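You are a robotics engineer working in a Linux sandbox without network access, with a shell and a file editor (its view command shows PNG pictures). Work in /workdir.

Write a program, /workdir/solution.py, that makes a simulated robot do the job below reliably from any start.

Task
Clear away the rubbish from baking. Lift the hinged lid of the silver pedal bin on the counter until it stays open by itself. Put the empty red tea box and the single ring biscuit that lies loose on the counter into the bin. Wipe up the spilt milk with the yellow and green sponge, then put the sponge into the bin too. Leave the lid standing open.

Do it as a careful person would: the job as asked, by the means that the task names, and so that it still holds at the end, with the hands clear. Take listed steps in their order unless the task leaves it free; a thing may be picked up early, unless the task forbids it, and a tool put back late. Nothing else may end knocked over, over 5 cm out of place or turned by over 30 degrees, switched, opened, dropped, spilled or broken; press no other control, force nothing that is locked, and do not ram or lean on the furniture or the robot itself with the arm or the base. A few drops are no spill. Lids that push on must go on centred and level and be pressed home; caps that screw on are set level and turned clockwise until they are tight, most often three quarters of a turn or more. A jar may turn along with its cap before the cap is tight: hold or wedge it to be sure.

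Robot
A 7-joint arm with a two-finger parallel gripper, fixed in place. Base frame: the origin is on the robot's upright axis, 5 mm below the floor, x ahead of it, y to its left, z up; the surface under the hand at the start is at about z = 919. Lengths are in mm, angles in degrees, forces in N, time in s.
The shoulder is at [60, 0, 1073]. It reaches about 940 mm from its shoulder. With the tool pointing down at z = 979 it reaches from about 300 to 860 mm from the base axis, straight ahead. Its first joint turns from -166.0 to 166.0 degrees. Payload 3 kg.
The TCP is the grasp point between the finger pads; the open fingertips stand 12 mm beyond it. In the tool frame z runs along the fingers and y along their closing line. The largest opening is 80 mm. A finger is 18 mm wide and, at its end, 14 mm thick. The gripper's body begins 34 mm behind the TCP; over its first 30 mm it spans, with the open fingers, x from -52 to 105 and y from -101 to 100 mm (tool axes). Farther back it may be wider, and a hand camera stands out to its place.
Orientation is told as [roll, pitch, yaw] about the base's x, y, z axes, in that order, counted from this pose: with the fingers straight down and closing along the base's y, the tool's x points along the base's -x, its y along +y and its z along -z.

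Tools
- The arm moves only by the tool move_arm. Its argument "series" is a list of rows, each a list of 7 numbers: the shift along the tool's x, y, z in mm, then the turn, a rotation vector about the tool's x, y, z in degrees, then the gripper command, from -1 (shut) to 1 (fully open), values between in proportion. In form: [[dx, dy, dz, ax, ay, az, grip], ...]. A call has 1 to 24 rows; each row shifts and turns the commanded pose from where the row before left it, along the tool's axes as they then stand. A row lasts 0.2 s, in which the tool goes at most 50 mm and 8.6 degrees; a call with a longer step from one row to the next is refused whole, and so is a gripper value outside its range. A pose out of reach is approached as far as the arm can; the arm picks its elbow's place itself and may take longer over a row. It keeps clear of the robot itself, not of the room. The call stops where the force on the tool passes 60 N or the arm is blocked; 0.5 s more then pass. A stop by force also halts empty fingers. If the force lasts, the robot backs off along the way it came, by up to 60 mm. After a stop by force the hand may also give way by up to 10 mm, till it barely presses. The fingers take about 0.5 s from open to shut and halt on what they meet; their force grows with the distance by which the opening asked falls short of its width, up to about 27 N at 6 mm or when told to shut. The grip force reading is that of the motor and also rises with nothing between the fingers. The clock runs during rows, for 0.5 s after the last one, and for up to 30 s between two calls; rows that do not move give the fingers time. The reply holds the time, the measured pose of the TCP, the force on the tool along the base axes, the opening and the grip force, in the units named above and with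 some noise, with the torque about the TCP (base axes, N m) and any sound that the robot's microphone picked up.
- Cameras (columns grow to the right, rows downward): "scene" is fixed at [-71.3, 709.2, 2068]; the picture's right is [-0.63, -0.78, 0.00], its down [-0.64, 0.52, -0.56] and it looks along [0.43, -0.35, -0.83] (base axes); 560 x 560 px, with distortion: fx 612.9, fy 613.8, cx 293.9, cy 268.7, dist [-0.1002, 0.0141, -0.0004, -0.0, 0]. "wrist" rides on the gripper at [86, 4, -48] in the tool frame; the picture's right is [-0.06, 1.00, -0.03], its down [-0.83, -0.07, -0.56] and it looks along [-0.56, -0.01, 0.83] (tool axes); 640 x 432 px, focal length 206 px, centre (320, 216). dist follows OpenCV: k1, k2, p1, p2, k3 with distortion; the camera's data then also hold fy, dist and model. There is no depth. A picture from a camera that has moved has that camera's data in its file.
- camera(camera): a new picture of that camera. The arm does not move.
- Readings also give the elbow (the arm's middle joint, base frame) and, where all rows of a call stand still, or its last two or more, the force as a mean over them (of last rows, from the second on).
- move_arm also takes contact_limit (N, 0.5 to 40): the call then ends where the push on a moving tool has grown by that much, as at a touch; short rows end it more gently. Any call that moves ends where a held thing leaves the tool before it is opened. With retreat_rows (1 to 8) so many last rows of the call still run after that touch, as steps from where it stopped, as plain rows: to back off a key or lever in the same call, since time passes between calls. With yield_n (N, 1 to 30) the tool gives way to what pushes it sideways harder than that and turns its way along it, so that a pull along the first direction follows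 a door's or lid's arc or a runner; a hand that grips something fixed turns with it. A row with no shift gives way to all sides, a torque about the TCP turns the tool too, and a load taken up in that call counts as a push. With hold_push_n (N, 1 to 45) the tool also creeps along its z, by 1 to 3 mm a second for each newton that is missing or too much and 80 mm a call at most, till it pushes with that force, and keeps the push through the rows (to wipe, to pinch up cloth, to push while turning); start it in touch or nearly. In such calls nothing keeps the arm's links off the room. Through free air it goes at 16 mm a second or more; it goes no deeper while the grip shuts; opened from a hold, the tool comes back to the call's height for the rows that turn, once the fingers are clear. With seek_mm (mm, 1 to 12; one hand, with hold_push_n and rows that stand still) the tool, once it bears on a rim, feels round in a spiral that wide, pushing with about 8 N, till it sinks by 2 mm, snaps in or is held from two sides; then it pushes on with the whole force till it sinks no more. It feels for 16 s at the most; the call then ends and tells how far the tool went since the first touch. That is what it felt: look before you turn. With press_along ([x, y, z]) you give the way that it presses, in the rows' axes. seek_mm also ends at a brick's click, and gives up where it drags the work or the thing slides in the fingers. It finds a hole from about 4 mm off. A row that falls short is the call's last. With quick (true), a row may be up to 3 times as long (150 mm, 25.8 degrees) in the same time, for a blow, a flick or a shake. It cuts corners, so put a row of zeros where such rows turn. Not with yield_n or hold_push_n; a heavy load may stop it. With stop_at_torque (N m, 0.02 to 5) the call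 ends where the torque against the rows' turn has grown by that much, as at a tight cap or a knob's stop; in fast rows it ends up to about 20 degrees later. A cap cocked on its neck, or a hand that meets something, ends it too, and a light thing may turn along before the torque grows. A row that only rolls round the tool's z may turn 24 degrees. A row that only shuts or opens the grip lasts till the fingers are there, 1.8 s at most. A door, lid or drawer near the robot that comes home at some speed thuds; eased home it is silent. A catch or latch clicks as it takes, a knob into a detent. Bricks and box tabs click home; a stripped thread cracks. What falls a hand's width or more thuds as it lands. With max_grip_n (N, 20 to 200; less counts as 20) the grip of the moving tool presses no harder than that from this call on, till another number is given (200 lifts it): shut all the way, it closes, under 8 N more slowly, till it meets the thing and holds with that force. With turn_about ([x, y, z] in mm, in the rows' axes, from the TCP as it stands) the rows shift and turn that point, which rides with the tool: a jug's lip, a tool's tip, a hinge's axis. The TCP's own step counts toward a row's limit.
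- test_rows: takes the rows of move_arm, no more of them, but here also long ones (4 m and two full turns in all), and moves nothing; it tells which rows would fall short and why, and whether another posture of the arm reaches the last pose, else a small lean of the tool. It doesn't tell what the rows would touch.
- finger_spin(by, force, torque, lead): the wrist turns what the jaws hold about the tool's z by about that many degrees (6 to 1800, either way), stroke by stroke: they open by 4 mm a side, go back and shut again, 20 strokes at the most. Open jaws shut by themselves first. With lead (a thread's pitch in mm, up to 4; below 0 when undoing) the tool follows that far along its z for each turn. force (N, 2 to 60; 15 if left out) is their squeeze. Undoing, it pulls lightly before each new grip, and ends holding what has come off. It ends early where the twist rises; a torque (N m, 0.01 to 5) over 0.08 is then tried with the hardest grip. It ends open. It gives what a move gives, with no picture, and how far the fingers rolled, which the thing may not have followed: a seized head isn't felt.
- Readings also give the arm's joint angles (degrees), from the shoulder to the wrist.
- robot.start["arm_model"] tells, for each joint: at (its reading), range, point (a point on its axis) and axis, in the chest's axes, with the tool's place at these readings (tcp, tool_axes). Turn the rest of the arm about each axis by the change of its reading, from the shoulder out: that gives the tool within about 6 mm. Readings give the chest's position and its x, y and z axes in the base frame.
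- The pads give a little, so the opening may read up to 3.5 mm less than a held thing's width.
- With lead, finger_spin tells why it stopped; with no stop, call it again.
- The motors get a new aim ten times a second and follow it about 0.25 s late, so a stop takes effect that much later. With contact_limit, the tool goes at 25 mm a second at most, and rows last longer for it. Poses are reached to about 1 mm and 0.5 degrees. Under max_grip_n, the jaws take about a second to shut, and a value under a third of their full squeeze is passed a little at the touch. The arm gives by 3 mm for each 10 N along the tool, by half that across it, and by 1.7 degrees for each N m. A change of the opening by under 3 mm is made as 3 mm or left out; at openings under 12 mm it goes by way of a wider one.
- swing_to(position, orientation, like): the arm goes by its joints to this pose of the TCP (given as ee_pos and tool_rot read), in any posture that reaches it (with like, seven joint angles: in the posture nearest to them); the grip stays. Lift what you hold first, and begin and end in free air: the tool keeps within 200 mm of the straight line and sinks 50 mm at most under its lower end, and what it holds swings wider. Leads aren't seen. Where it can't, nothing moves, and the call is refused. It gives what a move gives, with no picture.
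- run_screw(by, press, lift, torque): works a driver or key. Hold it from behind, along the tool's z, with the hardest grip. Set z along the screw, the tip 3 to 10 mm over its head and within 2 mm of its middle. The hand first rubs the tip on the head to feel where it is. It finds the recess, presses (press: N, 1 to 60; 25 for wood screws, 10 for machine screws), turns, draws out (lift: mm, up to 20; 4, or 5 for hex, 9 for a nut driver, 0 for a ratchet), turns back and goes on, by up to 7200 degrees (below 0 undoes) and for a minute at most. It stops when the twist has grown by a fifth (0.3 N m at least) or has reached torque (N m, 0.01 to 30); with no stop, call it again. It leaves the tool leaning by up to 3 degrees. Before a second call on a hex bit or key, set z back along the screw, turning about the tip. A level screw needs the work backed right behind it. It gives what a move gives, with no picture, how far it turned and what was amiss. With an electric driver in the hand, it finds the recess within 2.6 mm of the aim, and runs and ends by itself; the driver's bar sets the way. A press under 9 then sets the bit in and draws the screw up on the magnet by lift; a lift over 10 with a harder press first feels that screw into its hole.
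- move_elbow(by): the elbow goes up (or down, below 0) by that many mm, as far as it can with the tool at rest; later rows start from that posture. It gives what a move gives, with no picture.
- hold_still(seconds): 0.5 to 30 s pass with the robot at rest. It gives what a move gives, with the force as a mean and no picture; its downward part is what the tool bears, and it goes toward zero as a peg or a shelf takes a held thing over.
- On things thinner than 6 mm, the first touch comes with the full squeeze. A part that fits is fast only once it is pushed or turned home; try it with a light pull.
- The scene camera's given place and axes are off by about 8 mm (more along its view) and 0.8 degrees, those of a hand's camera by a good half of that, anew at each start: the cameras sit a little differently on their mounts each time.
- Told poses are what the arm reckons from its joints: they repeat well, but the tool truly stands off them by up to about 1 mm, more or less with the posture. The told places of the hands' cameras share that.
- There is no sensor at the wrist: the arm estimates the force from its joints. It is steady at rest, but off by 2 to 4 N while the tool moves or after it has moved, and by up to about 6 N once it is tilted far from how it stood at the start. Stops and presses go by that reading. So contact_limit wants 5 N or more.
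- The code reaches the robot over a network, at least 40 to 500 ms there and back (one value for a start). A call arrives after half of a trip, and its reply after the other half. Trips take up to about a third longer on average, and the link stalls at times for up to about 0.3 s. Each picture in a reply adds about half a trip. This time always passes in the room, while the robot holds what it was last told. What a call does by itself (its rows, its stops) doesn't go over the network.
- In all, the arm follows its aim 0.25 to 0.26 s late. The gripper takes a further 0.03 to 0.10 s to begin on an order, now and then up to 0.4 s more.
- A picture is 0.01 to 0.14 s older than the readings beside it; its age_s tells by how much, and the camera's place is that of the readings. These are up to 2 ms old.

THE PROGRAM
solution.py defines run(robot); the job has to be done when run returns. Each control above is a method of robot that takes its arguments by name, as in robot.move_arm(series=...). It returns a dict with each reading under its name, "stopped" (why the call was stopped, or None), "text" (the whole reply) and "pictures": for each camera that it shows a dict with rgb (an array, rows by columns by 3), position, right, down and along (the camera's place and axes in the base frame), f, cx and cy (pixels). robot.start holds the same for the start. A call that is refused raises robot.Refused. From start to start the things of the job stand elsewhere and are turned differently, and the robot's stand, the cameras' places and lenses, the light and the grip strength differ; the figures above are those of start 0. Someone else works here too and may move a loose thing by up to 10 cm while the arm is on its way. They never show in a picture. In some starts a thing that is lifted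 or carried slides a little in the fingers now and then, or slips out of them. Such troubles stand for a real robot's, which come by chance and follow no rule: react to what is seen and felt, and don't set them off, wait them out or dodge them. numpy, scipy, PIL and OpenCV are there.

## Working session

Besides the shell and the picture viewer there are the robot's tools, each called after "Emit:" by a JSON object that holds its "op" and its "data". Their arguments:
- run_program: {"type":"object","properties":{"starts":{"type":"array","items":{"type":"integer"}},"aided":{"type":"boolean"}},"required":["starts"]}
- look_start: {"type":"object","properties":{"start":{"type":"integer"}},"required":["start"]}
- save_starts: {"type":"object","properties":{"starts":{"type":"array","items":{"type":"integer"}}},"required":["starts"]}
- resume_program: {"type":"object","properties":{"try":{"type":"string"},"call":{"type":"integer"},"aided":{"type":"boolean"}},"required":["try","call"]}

Start 0 reads:
time: 0.0
ee_pos: [568.2, 72.1, 1306.0]
tool_rot: [0.0, 0.0, 0.0]
wrist_force: [0.0, 0.0, 0.0]
torque: [0.0, 0.0, 0.0]
gripper_width: 80.0
grasp_force: 0.1
joint angles: [7.2, -5.7, 0.8, 90.5, 0.1, 95.3, 8.0]
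elbow: [110.0, 7.0, 1396.0]
chest position: [-0.1, -0.0, 1073.0]
chest axes: [[1.0, 0.0, 0.0], [0.0, 1.0, 0.0], [0.0, 0.0, 1.0]]
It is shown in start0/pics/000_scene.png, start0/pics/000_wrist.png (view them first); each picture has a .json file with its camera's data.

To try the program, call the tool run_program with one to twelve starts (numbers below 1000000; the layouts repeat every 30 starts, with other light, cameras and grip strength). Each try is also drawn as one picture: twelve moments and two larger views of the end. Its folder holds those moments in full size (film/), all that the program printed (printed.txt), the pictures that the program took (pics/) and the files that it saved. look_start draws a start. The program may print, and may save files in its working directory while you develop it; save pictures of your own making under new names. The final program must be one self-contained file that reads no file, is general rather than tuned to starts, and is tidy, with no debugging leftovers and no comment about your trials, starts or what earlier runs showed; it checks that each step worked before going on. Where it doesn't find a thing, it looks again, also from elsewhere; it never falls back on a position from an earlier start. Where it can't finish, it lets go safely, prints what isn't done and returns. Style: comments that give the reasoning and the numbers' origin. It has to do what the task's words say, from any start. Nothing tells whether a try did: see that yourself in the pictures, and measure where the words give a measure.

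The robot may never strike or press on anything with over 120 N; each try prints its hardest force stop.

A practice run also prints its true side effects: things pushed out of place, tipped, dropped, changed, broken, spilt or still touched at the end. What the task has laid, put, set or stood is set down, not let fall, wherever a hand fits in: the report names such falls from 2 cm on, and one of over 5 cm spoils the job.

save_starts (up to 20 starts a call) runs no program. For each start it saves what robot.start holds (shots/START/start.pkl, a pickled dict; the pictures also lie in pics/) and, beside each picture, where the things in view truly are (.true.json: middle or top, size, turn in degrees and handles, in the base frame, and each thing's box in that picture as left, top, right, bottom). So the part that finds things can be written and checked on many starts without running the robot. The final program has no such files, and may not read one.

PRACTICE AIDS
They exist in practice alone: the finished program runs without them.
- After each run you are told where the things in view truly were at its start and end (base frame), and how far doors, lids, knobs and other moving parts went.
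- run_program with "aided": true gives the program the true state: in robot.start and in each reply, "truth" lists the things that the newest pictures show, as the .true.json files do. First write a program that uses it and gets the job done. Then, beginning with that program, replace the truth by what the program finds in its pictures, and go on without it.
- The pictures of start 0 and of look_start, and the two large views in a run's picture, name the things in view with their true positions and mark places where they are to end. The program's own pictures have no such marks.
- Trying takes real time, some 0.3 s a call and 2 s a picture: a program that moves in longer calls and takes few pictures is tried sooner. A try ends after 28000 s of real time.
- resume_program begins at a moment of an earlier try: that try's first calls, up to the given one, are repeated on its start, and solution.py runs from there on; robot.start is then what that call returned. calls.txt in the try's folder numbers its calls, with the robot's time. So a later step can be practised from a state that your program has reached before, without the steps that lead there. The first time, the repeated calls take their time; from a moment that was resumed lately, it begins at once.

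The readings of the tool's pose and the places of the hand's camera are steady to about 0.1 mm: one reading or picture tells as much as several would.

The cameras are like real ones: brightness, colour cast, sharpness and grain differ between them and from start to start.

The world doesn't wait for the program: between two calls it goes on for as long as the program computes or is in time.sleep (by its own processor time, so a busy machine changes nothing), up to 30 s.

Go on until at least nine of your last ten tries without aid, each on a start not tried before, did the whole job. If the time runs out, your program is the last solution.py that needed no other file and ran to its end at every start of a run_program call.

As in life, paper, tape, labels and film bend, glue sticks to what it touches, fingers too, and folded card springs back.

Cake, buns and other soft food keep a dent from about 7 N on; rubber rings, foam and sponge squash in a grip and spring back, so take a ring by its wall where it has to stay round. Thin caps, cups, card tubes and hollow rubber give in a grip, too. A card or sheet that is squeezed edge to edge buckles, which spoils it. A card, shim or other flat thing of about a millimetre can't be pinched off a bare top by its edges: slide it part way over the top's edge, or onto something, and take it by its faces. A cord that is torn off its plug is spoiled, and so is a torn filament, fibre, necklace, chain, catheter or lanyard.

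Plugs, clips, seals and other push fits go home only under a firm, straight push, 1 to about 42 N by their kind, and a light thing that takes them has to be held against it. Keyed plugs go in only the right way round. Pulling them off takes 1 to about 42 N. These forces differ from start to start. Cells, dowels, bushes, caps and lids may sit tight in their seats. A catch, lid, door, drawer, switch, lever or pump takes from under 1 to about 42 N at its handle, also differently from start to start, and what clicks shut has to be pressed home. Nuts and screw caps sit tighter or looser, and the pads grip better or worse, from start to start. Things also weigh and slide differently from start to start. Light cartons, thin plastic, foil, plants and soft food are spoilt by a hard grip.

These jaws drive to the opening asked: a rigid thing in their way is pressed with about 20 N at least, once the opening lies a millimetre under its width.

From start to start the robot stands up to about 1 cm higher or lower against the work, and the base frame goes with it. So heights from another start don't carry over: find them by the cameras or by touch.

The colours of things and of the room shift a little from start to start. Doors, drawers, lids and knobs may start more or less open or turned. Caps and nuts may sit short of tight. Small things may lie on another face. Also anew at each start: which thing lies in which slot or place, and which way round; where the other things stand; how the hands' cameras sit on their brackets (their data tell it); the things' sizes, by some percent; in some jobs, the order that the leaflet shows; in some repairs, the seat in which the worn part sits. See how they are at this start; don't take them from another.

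```bash
cd /workdir; ls -laR . | head -50; cat start0/pics/*.json; nproc; python3 -c "import cv2,scipy,numpy;print(cv2.__version__,scipy.__version__,numpy.__version__)"; pip list 2>/dev/null
```

```text
.:
total 16
drwxr-xr-x  4 agent agent 4096 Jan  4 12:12 .
drwxr-xr-x 22 root  root  4096 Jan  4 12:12 ..
drwxr-xr-x  2 agent agent 4096 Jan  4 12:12 pics
drwxr-xr-x  3 agent agent 4096 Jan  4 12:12 start0

./pics:
total 8
drwxr-xr-x 2 agent agent 4096 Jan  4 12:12 .
drwxr-xr-x 4 agent agent 4096 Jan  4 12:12 ..

./start0:
total 12
drwxr-xr-x 3 agent agent 4096 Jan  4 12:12 .
drwxr-xr-x 4 agent agent 4096 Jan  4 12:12 ..
drwxr-xr-x 2 agent agent 4096 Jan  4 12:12 pics

./start0/pics:
total 980
drwxr-xr-x 2 agent agent   4096 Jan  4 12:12 .
drwxr-xr-x 3 agent agent   4096 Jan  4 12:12 ..
-rw-r--r-- 1 agent agent    272 Jan  1  1970 000_scene.json
-rw-r--r-- 1 agent agent 508143 Jan  1  1970 000_scene.png
-rw-r--r-- 1 agent agent    194 Jan  1  1970 000_wrist.json
-rw-r--r-- 1 agent agent 472967 Jan  1  1970 000_wrist.png
{"position": [-71.3, 709.2, 2068.0], "right": [-0.631, -0.7758, 0.0], "down": [-0.6431, 0.5231, -0.5593], "along": [0.4339, -0.3529, -0.829], "f": 612.9, "cx": 293.9, "cy": 268.7, "fy": 613.8, "dist": [-0.1002, 0.0141, -0.0004, -0.0, 0], "model": "radial", "age_s": 0.073}{"position": [482.2, 75.2, 1354.8], "right": [0.0621, 0.9977, 0.0296], "down": [0.828, -0.068, 0.5566], "along": [0.5573, -0.0102, -0.8303], "f": 206.0, "cx": 320.0, "cy": 216.0, "age_s": 0.032}2
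4.12.0 1.16.1 2.3.5
```

View /workdir/start0/pics/000_scene.png

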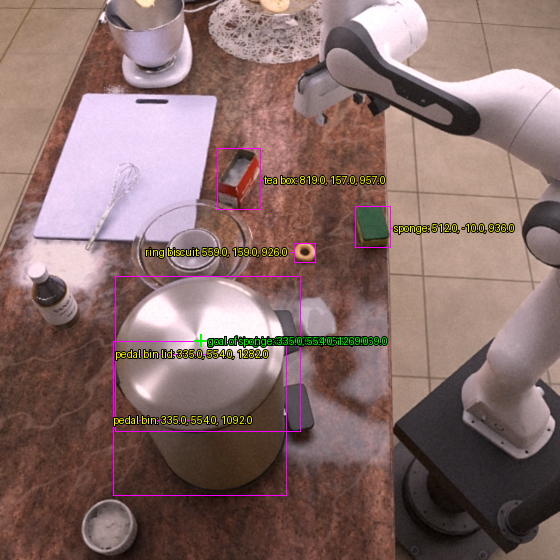

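View /workdir/start0/pics/000_wrist.png

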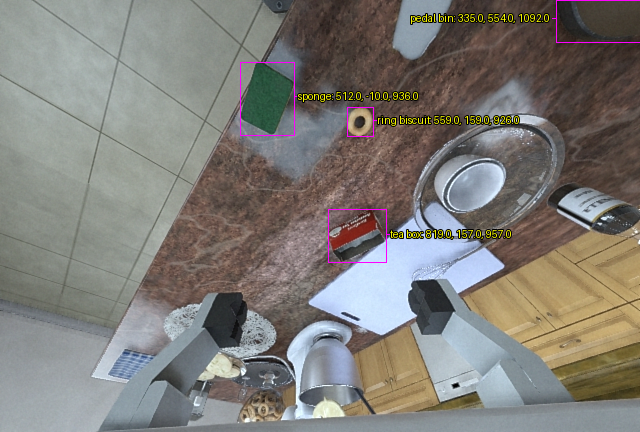

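Emit:
{"op": "save_starts", "data": {"starts": [0,1,2,3,4,5,6,7,8,9,10,11,12,13,14,15,16,17,18,19]}}

```text
shots/0: start.pkl, pics/000_scene.true.json, pics/000_wrist.true.json
shots/1: start.pkl, pics/000_scene.true.json, pics/000_wrist.true.json
shots/2: start.pkl, pics/000_scene.true.json, pics/000_wrist.true.json
shots/3: start.pkl, pics/000_scene.true.json, pics/000_wrist.true.json
shots/4: start.pkl, pics/000_scene.true.json, pics/000_wrist.true.json
shots/5: start.pkl, pics/000_scene.true.json, pics/000_wrist.true.json
shots/6: start.pkl, pics/000_scene.true.json, pics/000_wrist.true.json
shots/7: start.pkl, pics/000_scene.true.json, pics/000_wrist.true.json
shots/8: start.pkl, pics/000_scene.true.json, pics/000_wrist.true.json
shots/9: start.pkl, pics/000_scene.true.json, pics/000_wrist.true.json
shots/10: start.pkl, pics/000_scene.true.json, pics/000_wrist.true.json
shots/11: start.pkl, pics/000_scene.true.json, pics/000_wrist.true.json
shots/12: start.pkl, pics/000_scene.true.json, pics/000_wrist.true.json
shots/13: start.pkl, pics/000_scene.true.json, pics/000_wrist.true.json
shots/14: start.pkl, pics/000_scene.true.json, pics/000_wrist.true.json
shots/15: start.pkl, pics/000_scene.true.json, pics/000_wrist.true.json
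shots/16: start.pkl, pics/000_scene.true.json, pics/000_wrist.true.json
shots/17: start.pkl, pics/000_scene.true.json, pics/000_wrist.true.json
shots/18: start.pkl, pics/000_scene.true.json, pics/000_wrist.true.json
shots/19: start.pkl, pics/000_scene.true.json, pics/000_wrist.true.json
```

```bash
cd /workdir; ls -R shots | head -40; cat shots/0/pics/*.true.json; ls pics
```

```text
shots:
0
1
10
11
12
13
14
15
16
17
18
19
2
3
4
5
6
7
8
9

shots/0:
pics
start.pkl

shots/0/pics:
000_scene.json
000_scene.png
000_scene.true.json
000_wrist.json
000_wrist.png
000_wrist.true.json

shots/1:
pics
start.pkl

shots/1/pics:
000_scene.json
{"time_s": 0.0, "things": [{"name": "pedal bin lid", "centre": [335.0, 554.0, 1282.0], "handles": [[274.0, 432.0, 1270.0]], "moves": "turns", "axis": [-0.89, 0.45, 0.0], "pivot": [391.0, 666.0, 1268.0], "now": -0.0, "shut_open": [0.0, 94.0], "box": [115, 276, 300, 431]}, {"name": "ring biscuit", "centre": [559.0, 159.0, 926.0], "size": [58.0, 58.0, 17.0], "yaw": 114.0, "tilt": 0, "foot_top_z": [917.0, 934.0], "box": [294, 243, 315, 262]}, {"name": "pedal bin", "centre": [335.0, 554.0, 1092.0], "size": [250.0, 250.0, 345.0], "yaw": -27.0, "tilt": 0, "foot_top_z": [919.0, 1264.0], "box": [113, 341, 286, 495]}, {"name": "tea box", "centre": [819.0, 157.0, 957.0], "size": [130.0, 61.0, 76.0], "yaw": 119.0, "tilt": 0, "foot_top_z": [919.0, 995.0], "box": [217, 148, 260, 209]}, {"name": "sponge", "centre": [512.0, -10.0, 936.0], "corners": [[566.0, -8.0, 922.0], [489.0, 39.0, 922.0], [458.0, -12.0, 936.0], [534.0, -59.0, 948.0]], "top_z": 951.0, "box": [355, 206, 390, 247]}]}{"time_s": 0.0, "things": [{"name": "pedal bin lid", "centre": [335.0, 554.0, 1282.0], "handles": [[274.0, 432.0, 1270.0]], "moves": "turns", "axis": [-0.89, 0.45, 0.0], "pivot":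 [391.0, 666.0, 1268.0], "now": -0.0, "shut_open": [0.0, 94.0]}, {"name": "ring biscuit", "centre": [559.0, 159.0, 926.0], "size": [58.0, 58.0, 17.0], "yaw": 114.0, "tilt": 0, "foot_top_z": [917.0, 934.0], "box": [347, 107, 373, 136]}, {"name": "pedal bin", "centre": [335.0, 554.0, 1092.0], "size": [250.0, 250.0, 345.0], "yaw": -27.0, "tilt": 0, "foot_top_z": [919.0, 1264.0], "box": [556, 0, 640, 42]}, {"name": "tea box", "centre": [819.0, 157.0, 957.0], "size": [130.0, 61.0, 76.0], "yaw": 119.0, "tilt": 0, "foot_top_z": [919.0, 995.0], "box": [328, 209, 386, 262]}, {"name": "sponge", "centre": [512.0, -10.0, 936.0], "corners": [[566.0, -8.0, 922.0], [489.0, 39.0, 922.0], [458.0, -12.0, 936.0], [534.0, -59.0, 948.0]], "top_z": 951.0, "box": [240, 62, 294, 135]}]}
```

Emit:
{"op": "save_starts", "data": {"starts": [20,21,22,23,24,25,26,27,28,29,30,31,32,33,34,35,36,37,38,39]}}

```text
shots/20: start.pkl, pics/000_scene.true.json, pics/000_wrist.true.json
shots/21: start.pkl, pics/000_scene.true.json, pics/000_wrist.true.json
shots/22: start.pkl, pics/000_scene.true.json, pics/000_wrist.true.json
shots/23: start.pkl, pics/000_scene.true.json, pics/000_wrist.true.json
shots/24: start.pkl, pics/000_scene.true.json, pics/000_wrist.true.json
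shots/25: start.pkl, pics/000_scene.true.json, pics/000_wrist.true.json
shots/26: start.pkl, pics/000_scene.true.json, pics/000_wrist.true.json
shots/27: start.pkl, pics/000_scene.true.json, pics/000_wrist.true.json
shots/28: start.pkl, pics/000_scene.true.json, pics/000_wrist.true.json
shots/29: start.pkl, pics/000_scene.true.json, pics/000_wrist.true.json
shots/30: start.pkl, pics/000_scene.true.json, pics/000_wrist.true.json
shots/31: start.pkl, pics/000_scene.true.json, pics/000_wrist.true.json
shots/32: start.pkl, pics/000_scene.true.json, pics/000_wrist.true.json
shots/33: start.pkl, pics/000_scene.true.json, pics/000_wrist.true.json
shots/34: start.pkl, pics/000_scene.true.json, pics/000_wrist.true.json
shots/35: start.pkl, pics/000_scene.true.json, pics/000_wrist.true.json
shots/36: start.pkl, pics/000_scene.true.json, pics/000_wrist.true.json
shots/37: start.pkl, pics/000_scene.true.json, pics/000_wrist.true.json
shots/38: start.pkl, pics/000_scene.true.json, pics/000_wrist.true.json
shots/39: start.pkl, pics/000_scene.true.json, pics/000_wrist.true.json
```

```bash
cd /workdir; mkdir -p dev view; cat > dev/show.py <<'E'
import json,pickle,numpy as np,cv2,sys
for s in range(40):
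    st=pickle.load(open(f'shots/{s}/start.pkl','rb'))
    t={x['name']:x for x in json.load(open(f'shots/{s}/pics/000_wrist.true.json'))['things']}
    t.update({x['name']:x for x in json.load(open(f'shots/{s}/pics/000_scene.true.json'))['things']})
    if s==0:
        for k,v in st.items():
            if k!='pictures': print(k,v)
        print({k:list(v) for k,v in st['pictures'].items()})
    print(s,st['ee_pos'],st['tool_rot'],st['pictures']['scene']['position'],st['pictures']['scene']['f'])
    for n,x in t.items(): print('    ',n,{k:v for k,v in x.items() if k not in('name','box','moves')})
for cam in('scene','wrist'):
  for k in range(0,36,6):
    ims=[]
    for s in range(k,k+6):
        im=cv2.imread(f'shots/{s}/pics/000_{cam}.png');cv2.putText(im,str(s),(5,25),0,1,(0,255,255),2);ims.append(im)
    cv2.imwrite(f'view/{cam}{k}.png',np.vstack([np.hstack(ims[:3]),np.hstack(ims[3:])]))
E
python3 dev/show.py | head -130
```

```text
stopped None
text time: 0.0
ee_pos: [568.2, 72.1, 1306.0]
tool_rot: [0.0, 0.0, 0.0]
wrist_force: [0.0, 0.0, 0.0]
torque: [0.0, 0.0, 0.0]
gripper_width: 80.0
grasp_force: 0.1
joint angles: [7.2, -5.7, 0.8, 90.5, 0.1, 95.3, 8.0]
elbow: [110.0, 7.0, 1396.0]
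chest position: [-0.1, -0.0, 1073.0]
chest axes: [[1.0, 0.0, 0.0], [0.0, 1.0, 0.0], [0.0, 0.0, 1.0]]
time 0.0
ee_pos [568.2, 72.1, 1306.0]
tool_rot [0.0, 0.0, 0.0]
wrist_force [0.0, 0.0, 0.0]
torque [0.0, 0.0, 0.0]
gripper_width 80.0
grasp_force 0.1
joint angles [7.2, -5.7, 0.8, 90.5, 0.1, 95.3, 8.0]
elbow [110.0, 7.0, 1396.0]
chest position [-0.1, -0.0, 1073.0]
chest axes [[1.0, 0.0, 0.0], [0.0, 1.0, 0.0], [0.0, 0.0, 1.0]]
arm_model {'at': [7.15, -5.74, 0.84, 90.49, 0.08, 95.26, 7.96], 'range': [[-164.0, 164.0], [-99.0, 99.0], [-164.0, 164.0], [6.0, 174.0], [-164.0, 164.0], [-33.0, 179.0], [-209.0, 119.0]], 'point': [[60.0, 0.0, 0.0], [60.0, 0.0, 0.0], [28.6, -3.9, 314.4], [109.9, 7.5, 322.7], [481.1, 59.8, 440.0], [481.1, 59.8, 440.0], [568.2, 72.0, 333.0]], 'axis': [[0.0, 0.0, 1.0], [-0.1245, 0.9922, 0.0], [-0.0992, -0.0125, 0.995], [-0.139, 0.9903, -0.0015], [0.9861, 0.1386, 0.0916], [-0.1392, 0.9903, -0.0001], [-0.0002, -0.0001, -1.0]], 'slides': [False, False, False, False, False, False, False], 'tcp': [568.2, 72.0, 233.0], 'tool_axes': [[-1.0, -0.0007, 0.0002], [-0.0007, 1.0, -0.0001], [-0.0002, -0.0001, -1.0]]}
{'scene': ['position', 'right', 'down', 'along', 'f', 'cx', 'cy', 'fy', 'dist', 'model', 'age_s', 'rgb'], 'wrist': ['position', 'right', 'down', 'along', 'f', 'cx', 'cy', 'age_s', 'rgb']}
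0 [568.2, 72.1, 1306.0] [0.0, 0.0, 0.0] [ -71.3  709.2 2068. ] 612.9
     pedal bin lid {'centre': [335.0, 554.0, 1282.0], 'handles': [[274.0, 432.0, 1270.0]], 'axis': [-0.89, 0.45, 0.0], 'pivot': [391.0, 666.0, 1268.0], 'now': -0.0, 'shut_open': [0.0, 94.0]}
     ring biscuit {'centre': [559.0, 159.0, 926.0], 'size': [58.0, 58.0, 17.0], 'yaw': 114.0, 'tilt': 0, 'foot_top_z': [917.0, 934.0]}
     pedal bin {'centre': [335.0, 554.0, 1092.0], 'size': [250.0, 250.0, 345.0], 'yaw': -27.0, 'tilt': 0, 'foot_top_z': [919.0, 1264.0]}
     tea box {'centre': [819.0, 157.0, 957.0], 'size': [130.0, 61.0, 76.0], 'yaw': 119.0, 'tilt': 0, 'foot_top_z': [919.0, 995.0]}
     sponge {'centre': [512.0, -10.0, 936.0], 'corners': [[566.0, -8.0, 922.0], [489.0, 39.0, 922.0], [458.0, -12.0, 936.0], [534.0, -59.0, 948.0]], 'top_z': 951.0}
1 [552.7, -141.4, 1305.8] [0.1, 0.0, -0.3] [ 203.9  491.8 1915.6] 600.5
     pedal bin lid {'centre': [617.0, 13.0, 1276.0], 'handles': [[482.0, -4.0, 1264.0]], 'axis': [-0.12, 0.99, 0.0], 'pivot': [742.0, 29.0, 1262.0], 'now': -0.0, 'shut_open': [0.0, 94.0]}
     ring biscuit {'centre': [334.0, -279.0, 920.0], 'size': [60.0, 60.0, 18.0], 'yaw': 102.0, 'tilt': 0, 'foot_top_z': [911.0, 929.0]}
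     pedal bin {'centre': [618.0, 13.0, 1085.0], 'size': [250.0, 250.0, 345.0], 'yaw': -83.0, 'tilt': 0, 'foot_top_z': [913.0, 1258.0]}
     tea box {'centre': [466.0, -435.0, 951.0], 'size': [150.0, 71.0, 75.0], 'yaw': -171.0, 'tilt': 0, 'foot_top_z': [913.0, 988.0]}
     sponge {'centre': [561.0, -288.0, 929.0], 'corners': [[610.0, -310.0, 916.0], [600.0, -251.0, 916.0], [512.0, -266.0, 930.0], [522.0, -325.0, 916.0]], 'top_z': 945.0}
     pedal {'centre': [469.0, -5.0, 952.0], 'handles': [[466.0, -6.0, 957.0]], 'axis': [0.12, -0.99, 0.0], 'pivot': [712.0, 25.0, 949.0], 'now': -0.0, 'shut_open': [0.0, 6.0]}
     glass mixing bowl {'centre': [769.0, -329.0, 963.0], 'size': [260.0, 256.0, 101.0], 'yaw': -141.0, 'tilt': 0, 'foot_top_z': [913.0, 1014.0]}
2 [571.4, 44.1, 1306.7] [0.0, -0.1, 0.0] [ 829.8  888.7 1858.8] 561.0
     pedal bin lid {'centre': [455.0, 486.0, 1280.0], 'handles': [[348.0, 402.0, 1268.0]], 'axis': [-0.62, 0.79, 0.0], 'pivot': [554.0, 564.0, 1266.0], 'now': -0.0, 'shut_open': [0.0, 94.0]}
     ring biscuit {'centre': [542.0, 308.0, 924.0], 'size': [61.0, 61.0, 18.0], 'yaw': 132.0, 'tilt': 0, 'foot_top_z': [915.0, 933.0]}
     pedal bin {'centre': [455.0, 487.0, 1089.0], 'size': [250.0, 250.0, 345.0], 'yaw': -52.0, 'tilt': 0, 'foot_top_z': [917.0, 1262.0]}
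     tea box {'centre': [682.0, 161.0, 958.0], 'size': [147.0, 69.0, 84.0], 'yaw': 65.0, 'tilt': 0, 'foot_top_z': [917.0, 1000.0]}
     sponge {'centre': [436.0, 84.0, 933.0], 'corners': [[484.0, 109.0, 920.0], [395.0, 119.0, 934.0], [388.0, 60.0, 946.0], [478.0, 49.0, 920.0]], 'top_z': 948.0}
3 [563.1, -99.2, 1306.4] [0.1, 0.0, 0.0] [ -72.8  571.6 2044.4] 558.4
     pedal bin lid {'centre': [335.0, 581.0, 1276.0], 'handles': [[220.0, 509.0, 1264.0]], 'axis': [-0.53, 0.85, 0.0], 'pivot': [442.0, 648.0, 1262.0], 'now': -0.0, 'shut_open': [0.0, 94.0]}
     ring biscuit {'centre': [480.0, 306.0, 920.0], 'size': [62.0, 62.0, 18.0], 'yaw': 139.0, 'tilt': 0, 'foot_top_z': [911.0, 929.0]}
     pedal bin {'centre': [336.0, 582.0, 1085.0], 'size': [250.0, 250.0, 345.0], 'yaw': -58.0, 'tilt': 0, 'foot_top_z': [913.0, 1258.0]}
     tea box {'centre': [584.0, 97.0, 955.0], 'size': [144.0, 68.0, 84.0], 'yaw': 169.0, 'tilt': 0, 'foot_top_z': [913.0, 997.0]}
     sponge {'centre': [295.0, 151.0, 929.0], 'corners': [[349.0, 149.0, 916.0], [276.0, 202.0, 916.0], [241.0, 154.0, 942.0], [313.0, 101.0, 930.0]], 'top_z': 945.0}
4 [573.5, -0.3, 1305.6] [0.0, 0.1, -0.1] [1143.5  197.  2016.8] 407.2
     pedal bin lid {'centre': [432.0, 483.0, 1279.0], 'handles': [[353.0, 373.0, 1267.0]], 'axis': [-0.81, 0.58, 0.0], 'pivot': [506.0, 586.0, 1265.0], 'now': -0.0, 'shut_open': [0.0, 94.0]}
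     ring biscuit {'centre': [668.0, 246.0, 923.0], 'size': [61.0, 61.0, 18.0], 'yaw': -39.0, 'tilt': 0, 'foot_top_z': [914.0, 932.0]}
     pedal bin {'centre': [433.0, 484.0, 1089.0], 'size': [250.0, 250.0, 345.0], 'yaw': -36.0, 'tilt': 0, 'foot_top_z': [916.0, 1261.0]}
     tea box {'centre': [776.0, -3.0, 956.0], 'size': [138.0, 65.0, 79.0], 'yaw': -145.0, 'tilt': 0, 'foot_top_z': [916.0, 995.0]}
     sponge {'centre': [708.0, 91.0, 932.0], 'corners': [[754.0, 119.0, 933.0], [700.0, 144.0, 919.0], [662.0, 63.0, 919.0], [716.0, 38.0, 919.0]], 'top_z': 948.0}
5 [572.8, -20.0, 1306.3] [0.0, 0.0, 0.0] [  60.9  648.4 1967.8] 536.4
     pedal bin lid {'centre': [478.0, 478.0, 1279.0], 'handles': [[380.0, 384.0, 1267.0]], 'axis': [-0.69, 0.72, 0.0], 'pivot': [569.0, 566.0, 1265.0], 'now': -0.0, 'shut_open': [0.0, 94.0]}
     ring biscuit {'centre': [642.0, 223.0, 922.0], 'size': [54.0, 54.0, 16.0], 'yaw': 49.0, 'tilt': 0, 'foot_top_z': [914.0, 930.0]}
     pedal bin {'centre': [478.0, 479.0, 1088.0], 'size': [250.0, 250.0, 345.0], 'yaw': -46.0, 'tilt': 0, 'foot_top_z': [916.0, 1261.0]}
     tea box {'centre': [765.0, -115.0, 953.0], 'size': [149.0, 70.0, 73.0], 'yaw': 39.0, 'tilt': 0, 'foot_top_z': [916.0, 989.0]}
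     sponge {'centre': [644.0, 86.0, 932.0], 'corners': [[698.0, 85.0, 919.0], [625.0, 137.0, 933.0], [590.0, 87.0, 919.0], [664.0, 36.0, 919.0]], 'top_z': 948.0}
6 [449.0, 45.9, 1306.2] [0.0, 0.0, 0.0] [ 931.6  126.6 2104.9] 465.4
     pedal bin lid {'centre': [597.0, 2.0, 1286.0], 'handles': [[462.0, -6.0, 1273.0]], 'axis': [-0.06, 1.0, 0.0], 'pivot': [723.0, 10.0, 1271.0], 'now': -0.0, 'shut_open': [0.0, 94.0]}
     ring biscuit {'centre': [581.0, -371.0, 929.0], 'size': [54.0, 54.0, 16.0], 'yaw': 164.0, 'tilt': 0, 'foot_top_z': [921.0, 937.0]}
     pedal bin {'centre': [598.0, 2.0, 1095.0], 'size': [250.0, 250.0, 345.0], 'yaw': -87.0, 'tilt': 0, 'foot_top_z': [922.0, 1267.0]}
     tea box {'centre': [596.0, -675.0, 960.0], 'size': [142.0, 67.0, 74.0], 'yaw': 163.0, 'tilt': 0, 'foot_top_z': [922.0, 997.0]}
     sponge {'centre': [401.0, -429.0, 939.0], 'corners': [[452.0, -413.0, 939.0], [406.0, -375.0, 926.0], [349.0, -444.0, 926.0], [395.0, -482.0, 926.0]], 'top_z': 954.0}
     pedal {'centre': [449.0, -7.0, 961.0], 'handles': [[446.0, -7.0, 966.0]], 'axis': [0.06, -1.0, 0.0], 'pivot': [693.0, 8.0, 958.0], 'now': -0.0, 'shut_open': [0.0, 6.0]}
7 [572.6, -24.9, 1306.1] [0.0, 0.0, 0.0] [  760.6 -1193.8  2238.6] 739.1
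     pedal bin lid {'centre': [610.0, 450.0, 1271.0], 'handles': [[478.0, 418.0, 1258.0]], 'axis': [-0.24, 0.97, 0.0], 'pivot': [732.0, 479.0, 1256.0], 'now': -0.0, 'shut_open': [0.0, 94.0]}
     ring biscuit {'centre': [637.0, 281.0, 914.0], 'size': [57.0, 57.0, 17.0], 'yaw': -99.0, 'tilt': 0, 'foot_top_z': [906.0, 923.0]}
     pedal bin {'centre': [611.0, 450.0, 1080.0], 'size': [250.0, 250.0, 345.0], 'yaw': -76.0, 'tilt': 0, 'foot_top_z': [907.0, 1252.0]}
     tea box {'centre': [503.0, -118.0, 947.0], 'size': [147.0, 69.0, 79.0], 'yaw': -34.0, 'tilt': 0, 'foot_top_z': [908.0, 986.0]}
     sponge {'centre': [403.0, 2.0, 924.0], 'corners': [[456.0, -9.0, 911.0], [433.0, 46.0, 911.0], [350.0, 13.0, 924.0], [373.0, -43.0, 911.0]], 'top_z': 939.0}
8 [571.8, -36.4, 1305.7] [0.1, 0.1, 0.0] [-186.6 1044.  2339.9] 739.1
     pedal bin lid {'centre': [273.0, 652.0, 1282.0], 'handles': [[193.0, 543.0, 1270.0]], 'axis': [-0.81, 0.59, 0.0], 'pivot': [348.0, 754.0, 1268.0], 'now': -0.0, 'shut_open': [0.0, 94.0]}
     ring biscuit {'centre': [426.0, 206.0, 926.0], 'size': [57.0, 57.0, 17.0], 'yaw': -169.0, 'tilt': 0, 'foot_top_z': [917.0, 934.0]}
     pedal bin {'centre': [274.0, 653.0, 1092.0], 'size': [250.0, 250.0, 345.0], 'yaw': -36.0, 'tilt': 0, 'foot_top_z': [919.0, 1264.0]}
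     tea box {'centre': [671.0, 135.0, 957.0], 'size': [151.0, 71.0, 76.0], 'yaw': -126.0, 'tilt': 0, 'foot_top_z': [919.0, 996.0]}
     sponge {'centre': [194.0, 298.0, 935.0], 'corners': [[205.0, 351.0, 922.0], [150.0, 329.0, 922.0], [182.0, 246.0, 936.0], [238.0, 267.0, 922.0]], 'top_z': 951.0}
9 [569.8, 61.0, 1306.0] [0.0, 0.0, 0.0] [ 501.4 -504.6 1758. ] 437.6
     pedal bin lid {'centre': [413.0, 518.0, 1276.0], 'handles': [[354.0, 396.0, 1264.0]], 'axis': [-0.9, 0.43, 0.0], 'pivot': [467.0, 632.0, 1262.0], 'now': -0.0, 'shut_open': [0.0, 94.0]}
     ring biscuit {'centre': [607.0, 305.0, 919.0], 'size': [55.0, 55.0, 16.0], 'yaw': -68.0, 'tilt': 0, 'foot_top_z': [911.0, 927.0]}
     pedal bin {'centre': [413.0, 519.0, 1085.0], 'size': [250.0, 250.0, 345.0], 'yaw': -25.0, 'tilt': 0, 'foot_top_z': [913.0, 1258.0]}
     tea box {'centre': [697.0, 88.0, 953.0], 'size': [148.0, 70.0, 81.0], 'yaw': -41.0, 'tilt': 0, 'foot_top_z': [913.0, 994.0]}
     sponge {'centre': [418.0, 166.0, 929.0], 'corners': [[471.0, 169.0, 930.0], [394.0, 215.0, 942.0], [364.0, 163.0, 916.0], [441.0, 118.0, 916.0]], 'top_z': 945.0}
10 [573.4, -2.1, 1306.1] [0.0, 0.0, 0.1] [ -32.   948.9 1947.8] 534.4
     pedal bin lid {'centre': [173.0, 674.0, 1273.0], 'handles': [[176.0, 538.0, 1261.0]], 'axis': [-1.0, -0.02, 0.0], 'pivot': [171.0, 800.0, 1259.0], 'now': -0.0, 'shut_open': [0.0, 94.0]}
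     ring biscuit {'centre': [380.0, 369.0, 917.0], 'size': [59.0, 59.0, 18.0], 'yaw': -64.0, 'tilt': 0, 'foot_top_z': [908.0, 926.0]}
     pedal bin {'centre': [173.0, 675.0, 1083.0], 'size': [250.0, 250.0, 345.0], 'yaw': 1.0, 'tilt': 0, 'foot_top_z': [910.0, 1255.0]}
     tea box {'centre': [772.0, 450.0, 948.0], 'size': [138.0, 65.0, 75.0], 'yaw': 65.0, 'tilt': 0, 'foot_top_z': [910.0, 985.0]}
     sponge {'centre': [608.0, 558.0, 926.0], 'corners': [[629.0, 608.0, 913.0], [554.0, 558.0, 913.0], [587.0, 508.0, 913.0], [662.0, 558.0, 927.0]], 'top_z': 942.0}
11 [566.7, 82.2, 1307.0] [0.0, -0.1, 0.0] [ 553.6 -794.8 2131.8] 569.3
     pedal bin lid {'centre': [375.0, 509.0, 1284.0], 'handles': [[297.0, 397.0, 1271.0]], 'axis': [-0.82, 0.57, 0.0], 'pivot': [446.0, 613.0, 1269.0], 'now': -0.0, 'shut_open': [0.0, 94.0]}
     ring biscuit {'centre': [291.0, 298.0, 927.0], 'size': [55.0, 55.0, 16.0], 'yaw': -10.0, 'tilt': 0, 'foot_top_z': [919.0, 935.0]}
     pedal bin {'centre': [375.0, 510.0, 1093.0], 'size': [250.0, 250.0, 345.0], 'yaw': -35.0, 'tilt': 0, 'foot_top_z': [920.0, 1265.0]}
     tea box {'centre': [706.0, -11.0, 960.0], 'size': [141.0, 67.0, 79.0], 'yaw': -20.0, 'tilt': 0, 'foot_top_z': [921.0, 999.0]}
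     sponge {'centre': [566.0, 274.0, 937.0], 'corners': [[620.0, 269.0, 924.0], [550.0, 326.0, 924.0], [513.0, 279.0, 938.0], [582.0, 223.0, 950.0]], 'top_z': 952.0}
12 [568.9, 69.1, 1305.4] [0.0, 0.1, -0.1] [ 999.6  -54.5 1864.5] 434.5
     pedal bin lid {'centre': [75.0, 639.0, 1273.0], 'handles': [[21.0, 514.0, 1261.0]], 'axis': [-0.92, 0.4, 0.0], 'pivot': [126.0, 754.0, 1259.0], 'now': -0.0, 'shut_open': [0.0, 94.0]}
     ring biscuit {'centre': [121.0, 445.0, 916.0], 'size': [56.0, 56.0, 17.0], 'yaw': -105.0, 'tilt': 0, 'foot_top_z': [908.0, 925.0]}
     pedal bin {'centre': [76.0, 640.0, 1082.0], 'size': [250.0, 250.0, 345.0], 'yaw': -24.0, 'tilt': 0, 'foot_top_z': [910.0, 1255.0]}
     tea box {'centre': [714.0, 426.0, 950.0], 'size': [139.0, 65.0, 80.0], 'yaw': 20.0, 'tilt': 0, 'foot_top_z': [910.0, 990.0]}
     sponge {'centre': [555.0, 454.0, 926.0], 'corners': [[524.0, 499.0, 913.0], [503.0, 443.0, 913.0], [586.0, 410.0, 939.0], [608.0, 466.0, 913.0]], 'top_z': 942.0}
13 [573.1, 5.1, 1306.2] [0.0, 0.0, 0.0] [-350.2  644.5 2181.9] 717.4
     pedal bin lid {'centre': [453.0, 468.0, 1270.0], 'handles': [[342.0, 390.0, 1258.0]], 'axis': [-0.58, 0.82, 0.0], 'pivot': [556.0, 540.0, 1256.0], 'now': -0.0, 'shut_open': [0.0, 94.0]}
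     ring biscuit {'centre': [457.0, 229.0, 913.0], 'size': [58.0, 58.0, 17.0], 'yaw': -139.0, 'tilt': 0, 'foot_top_z': [905.0, 922.0]}
     pedal bin {'centre': [454.0, 468.0, 1079.0], 'size': [250.0, 250.0, 345.0], 'yaw': -55.0, 'tilt': 0, 'foot_top_z': [907.0, 1252.0]}
     tea box {'centre': [681.0, 124.0, 946.0], 'size': [137.0, 64.0, 78.0], 'yaw': 21.0, 'tilt': 0, 'foot_top_z': [907.0, 985.0]}
     sponge {'centre': [742.0, -15.0, 923.0], 'corners': [[771.0, 31.0, 910.0], [689.0, -5.0, 923.0], [712.0, -60.0, 910.0], [795.0, -24.0, 910.0]], 'top_z': 938.0}
14 [570.2, 54.3, 1306.6] [0.0, 0.0, 0.0] [  47.8  729.6 2008.2] 576.9
     pedal bin lid {'centre': [330.0, 495.0, 1285.0], 'handles': [[266.0, 374.0, 1272.0]], 'axis': [-0.88, 0.47, 0.0], 'pivot': [389.0, 606.0, 1270.0], 'now': -0.0, 'shut_open': [0.0, 94.0]}
     ring biscuit {'centre': [342.0, 145.0, 928.0], 'size': [57.0, 57.0, 17.0], 'yaw': 51.0, 'tilt': 0, 'foot_top_z': [919.0, 937.0]}
     pedal bin {'centre': [330.0, 496.0, 1094.0], 'size': [250.0, 250.0, 345.0], 'yaw': -28.0, 'tilt': 0, 'foot_top_z': [921.0, 1266.0]}
     tea box {'centre': [683.0, -35.0, 963.0], 'size': [150.0, 71.0, 83.0], 'yaw': -100.0, 'tilt': 0, 'foot_top_z': [921.0, 1005.0]}
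     sponge {'centre': [480.0, 44.0, 938.0], 'corners': [[469.0, 96.0, 938.0], [427.0, 53.0, 925.0], [492.0, -9.0, 925.0], [533.0, 34.0, 925.0]], 'top_z': 953.0}
15 [567.6, -76.2, 1305.8] [0.0, 0.1, 0.0] [-283.   541.6 1883.2] 561.2
     pedal bin lid {'centre': [289.0, 603.0, 1272.0], 'handles': [[182.0, 520.0, 1260.0]], 'axis': [-0.61, 0.79, 0.0], 'pivot': [389.0, 680.0, 1258.0], 'now': -0.0, 'shut_open': [0.0, 94.0]}
     ring biscuit {'centre': [467.0, 380.0, 916.0], 'size': [60.0, 60.0, 18.0], 'yaw': -147.0, 'tilt': 0, 'foot_top_z': [907.0, 924.0]}
     pedal bin {'centre': [290.0, 604.0, 1081.0], 'size': [250.0, 250.0, 345.0], 'yaw': -52.0, 'tilt': 0, 'foot_top_z': [909.0, 1254.0]}
     tea box {'centre': [515.0, 261.0, 947.0], 'size': [150.0, 71.0, 77.0], 'yaw': 172.0, 'tilt': 0, 'foot_top_z': [909.0, 986.0]}
     sponge {'centre': [555.0, 105.0, 925.0], 'corners': [[594.0, 142.0, 912.0], [506.0, 126.0, 938.0], [516.0, 67.0, 912.0], [605.0, 83.0, 912.0]], 'top_z': 940.0}
16 [572.1, 31.9, 1306.5] [0.0, 0.0, 0.0] [ 784.   318.9 2012.3] 577.9
     pedal bin lid {'centre': [700.0, -70.0, 1268.0], 'handles': [[564.0, -63.0, 1256.0]], 'axis': [0.05, 1.0, 0.0], 'pivot': [825.0, -77.0, 1254.0], 'now': -0.0, 'shut_open': [0.0, 94.0]}
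     ring biscuit {'centre': [550.0, -449.0, 911.0], 'size': [54.0, 54.0, 16.0], 'yaw': 86.0, 'tilt': 0, 'foot_top_z': [903.0, 919.0]}
     pedal bin {'centre': [701.0, -70.0, 1078.0], 'size': [250.0, 250.0, 345.0], 'yaw': -93.0, 'tilt': 0, 'foot_top_z': [905.0, 1250.0]}
     tea box {'centre': [674.0, -639.0, 945.0], 'size': [144.0, 68.0, 80.0], 'yaw': -168.0, 'tilt': 0, 'foot_top_z': [905.0, 986.0]}
     sponge {'centre': [408.0, -580.0, 922.0], 'corners': [[459.0, -598.0, 908.0], [404.0, -527.0, 934.0], [357.0, -563.0, 908.0], [412.0, -634.0, 908.0]], 'top_z': 937.0}Traceback (most recent call last):
  File "/workdir/dev/show.py", line 11, in <module>
    for n,x in t.items(): print('    ',n,{k:v for k,v in x.items() if k not in('name','box','moves')})
                          ~~~~~^^^^^^^^^^^^^^^^^^^^^^^^^^^^^^^^^^^^^^^^^^^^^^^^^^^^^^^^^^^^^^^^^^^^^^^
BrokenPipeError: [Errno 32] Broken pipe
```

```bash
cd /workdir; python3 dev/show.py >/dev/null; cat > dev/tab.py <<'E'
import json,pickle,numpy as np
def truth(s):
    t={x['name']:x for x in json.load(open(f'/workdir/shots/{s}/pics/000_wrist.true.json'))['things']}
    t.update({x['name']:x for x in json.load(open(f'/workdir/shots/{s}/pics/000_scene.true.json'))['things']})
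    return t
if __name__=='__main__':
  for s in range(40):
    t=truth(s);L=t['pedal bin lid'];c=np.array(t['pedal bin']['centre']);h=np.array(L['handles'][0]);f=(h-c)[:2];f/=np.linalg.norm(f);sd=np.array([-f[1],f[0]])
    o=f"{s:2d} bin r{np.hypot(*c[:2]):4.0f} az{np.degrees(np.arctan2(c[1],c[0])):4.0f} face{np.degrees(np.arctan2(-f[1],-f[0])):4.0f} z{t['pedal bin']['foot_top_z'][0]:.0f} {t['pedal bin']['size'][0]:.0f}"
    for n in('tea box','ring biscuit','sponge'):
        if n not in t: o+=' | MISSING';continue
        p=np.array(t[n]['centre']);o+=f" | {n[:3]} r{np.hypot(*p[:2]):4.0f} f{(p-c)[:2]@f:4.0f} s{(p-c)[:2]@sd:4.0f}"
        if n=='tea box':o+=f" {t[n]['size']} t{t[n]['tilt']}"
    print(o,[n for n in t if n not in('tea box','ring biscuit','sponge','pedal bin','pedal bin lid','pedal')])
E
python3 dev/tab.py
```

```text
 0 bin r 647 az  59 face  63 z919 250 | tea r 834 f 139 s 610 [130.0, 61.0, 76.0] t0 | rin r 581 f 253 s 377 | spo r 512 f 425 s 411 []
 1 bin r 618 az   1 face   7 z913 250 | tea r 637 f 206 s 426 [150.0, 71.0, 75.0] t0 | rin r 435 f 318 s 255 | spo r 631 f  94 s 292 ['glass mixing bowl']
 2 bin r 666 az  47 face  38 z917 250 | tea r 701 f  25 s 396 [147.0, 69.0, 84.0] t0 | rin r 623 f  43 s 194 | spo r 444 f 266 s 304 []
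 3 bin r 672 az  60 face  32 z913 250 | tea r 592 f  48 s 543 [144.0, 68.0, 84.0] t0 | rin r 569 f  25 s 310 | spo r 331 f 264 s 343 []
 4 bin r 649 az  48 face  54 z916 250 | tea r 776 f 195 s 563 [138.0, 65.0, 79.0] t0 | rin r 712 f  56 s 330 | spo r 714 f 158 s 453 []
 5 bin r 677 az  45 face  44 z916 250 | tea r 774 f 207 s 626 [149.0, 70.0, 73.0] t0 | rin r 680 f  60 s 298 | spo r 650 f 154 s 398 []
 6 bin r 598 az   0 face   3 z922 250 | tea r 900 f  42 s 676 [142.0, 67.0, 74.0] t0 | rin r 689 f  39 s 371 | spo r 587 f 222 s 419 []
 7 bin r 759 az  36 face  14 z907 250 | tea r 517 f 238 s 527 [147.0, 69.0, 79.0] t0 | rin r 696 f  14 s 170 | spo r 403 f 307 s 387 []
 8 bin r 708 az  67 face  54 z919 250 | tea r 684 f 182 s 627 [151.0, 71.0, 76.0] t0 | rin r 473 f 270 s 387 | spo r 356 f 333 s 146 []
 9 bin r 663 az  51 face  64 z913 250 | tea r 703 f 266 s 442 [148.0, 70.0, 81.0] t0 | rin r 679 f 109 s 267 | spo r 450 f 316 s 157 []
10 bin r 697 az  76 face  91 z910 250 | tea r 894 f 238 s 594 [138.0, 65.0, 75.0] t0 | rin r 530 f 310 s 200 | spo r 825 f 126 s 432 []
11 bin r 633 az  54 face  55 z920 250 | tea r 706 f 241 s 568 [141.0, 67.0, 79.0] t0 | rin r 417 f 222 s  51 | spo r 629 f  86 s 291 []
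12 bin r 644 az  83 face  66 z910 250 | tea r 831 f -59 s 670 [139.0, 65.0, 80.0] t0 | rin r 461 f 161 s 119 | spo r 717 f -21 s 513 []
13 bin r 652 az  46 face  35 z907 250 | tea r 692 f  10 s 412 [137.0, 64.0, 78.0] t0 | rin r 511 f 134 s 198 | spo r 742 f  40 s 561 []
14 bin r 596 az  56 face  62 z921 250 | tea r 684 f 306 s 559 [150.0, 71.0, 83.0] t0 | rin r 371 f 305 s 174 | spo r 482 f 331 s 343 []
15 bin r 670 az  64 face  38 z909 250 | tea r 577 f  33 s 409 [150.0, 71.0, 77.0] t0 | rin r 602 f  -2 s 285 | spo r 565 f  97 s 557 []
16 bin r 704 az  -6 face  -3 z905 250 | tea r 929 f  -2 s 570 [144.0, 68.0, 80.0] t0 | rin r 710 f 131 s 386 | spo r 709 f 267 s 524 []
17 bin r 684 az  46 face  58 z914 250 | tea r 798 f 281 s 552 [142.0, 67.0, 80.0] t0 | rin r 704 f 231 s 406 | spo r 607 f 372 s 384 []
18 bin r 703 az  47 face  30 z916 250 | tea r 754 f  14 s 573 [147.0, 69.0, 78.0] t0 | rin r 749 f -70 s 304 | spo r 488 f 214 s 373 []
19 bin r 668 az   6 face  13 z905 250 | tea r 566 f 364 s 397 [146.0, 69.0, 83.0] t0 | rin r 691 f 130 s 356 | spo r 764 f 262 s 567 ['kitchen scale tare button']
20 bin r 605 az  49 face  35 z916 250 | tea r 669 f -35 s 378 [130.0, 61.0, 73.0] t0 | rin r 552 f  41 s 205 | spo r 700 f  41 s 573 []
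21 bin r 660 az  40 face  39 z912 250 | tea r 776 f 201 s 629 [146.0, 69.0, 78.0] t0 | rin r 480 f 197 s 130 | spo r 605 f 216 s 415 []
22 bin r 690 az  46 face  43 z911 250 | tea r 725 f 200 s 579 [134.0, 63.0, 73.0] t0 | rin r 501 f 197 s 141 | spo r 740 f  65 s 441 []
23 bin r 688 az   8 face   8 z914 250 | tea r 763 f  80 s 464 [148.0, 70.0, 74.0] t0 | rin r 512 f 195 s 141 | spo r 721 f 215 s 547 []
24 bin r 667 az  40 face  42 z907 250 | tea r 836 f 141 s 625 [135.0, 64.0, 78.0] t0 | rin r 765 f  14 s 374 | spo r 628 f 229 s 425 []
25 bin r 650 az  57 face  82 z912 250 | tea r 831 f  24 s 335 [130.0, 61.0, 73.0] t0 | rin r 524 f 198 s  75 | spo r 851 f 203 s 485 []
26 bin r 656 az  53 face  50 z917 250 | tea r 765 f 177 s 626 [131.0, 62.0, 80.0] t0 | rin r 590 f  92 s 202 | spo r 600 f 135 s 329 []
27 bin r 664 az  85 face  76 z923 250 | tea r 790 f  69 s 642 [131.0, 62.0, 82.0] t0 | rin r 661 f  80 s 437 | spo r 452 f 242 s 298 []
28 bin r 604 az  50 face  41 z924 250 | tea r 842 f  21 s 706 [134.0, 63.0, 74.0] t0 | rin r 600 f  28 s 283 | spo r 680 f 128 s 585 []
29 bin r 713 az  75 face  34 z922 250 | tea r 582 f -31 s 590 [135.0, 63.0, 77.0] t0 | rin r 637 f -26 s 171 | spo r 532 f   7 s 434 []
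30 bin r 647 az  59 face  63 z919 250 | tea r 834 f 139 s 610 [130.0, 61.0, 76.0] t0 | rin r 581 f 253 s 377 | spo r 512 f 425 s 411 []
31 bin r 618 az   1 face   7 z913 250 | tea r 637 f 206 s 426 [150.0, 71.0, 75.0] t0 | rin r 435 f 318 s 255 | spo r 631 f  94 s 292 ['glass mixing bowl']
32 bin r 666 az  47 face  38 z917 250 | tea r 701 f  25 s 396 [147.0, 69.0, 84.0] t0 | rin r 623 f  43 s 194 | spo r 444 f 266 s 304 []
33 bin r 672 az  60 face  32 z913 250 | tea r 592 f  48 s 543 [144.0, 68.0, 84.0] t0 | rin r 569 f  25 s 310 | spo r 331 f 264 s 343 []
34 bin r 649 az  48 face  54 z916 250 | tea r 776 f 195 s 563 [138.0, 65.0, 79.0] t0 | rin r 712 f  56 s 330 | spo r 714 f 158 s 453 []
35 bin r 677 az  45 face  44 z916 250 | tea r 774 f 207 s 626 [149.0, 70.0, 73.0] t0 | rin r 680 f  60 s 298 | spo r 650 f 154 s 398 []
36 bin r 598 az   0 face   3 z922 250 | tea r 900 f  42 s 676 [142.0, 67.0, 74.0] t0 | rin r 689 f  39 s 371 | spo r 587 f 222 s 419 []
37 bin r 759 az  36 face  14 z907 250 | tea r 517 f 238 s 527 [147.0, 69.0, 79.0] t0 | rin r 696 f  14 s 170 | spo r 403 f 307 s 387 []
38 bin r 708 az  67 face  54 z919 250 | tea r 684 f 182 s 627 [151.0, 71.0, 76.0] t0 | rin r 473 f 270 s 387 | spo r 356 f 333 s 146 []
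39 bin r 663 az  51 face  64 z913 250 | tea r 703 f 266 s 442 [148.0, 70.0, 81.0] t0 | rin r 679 f 109 s 267 | spo r 450 f 316 s 157 []
```

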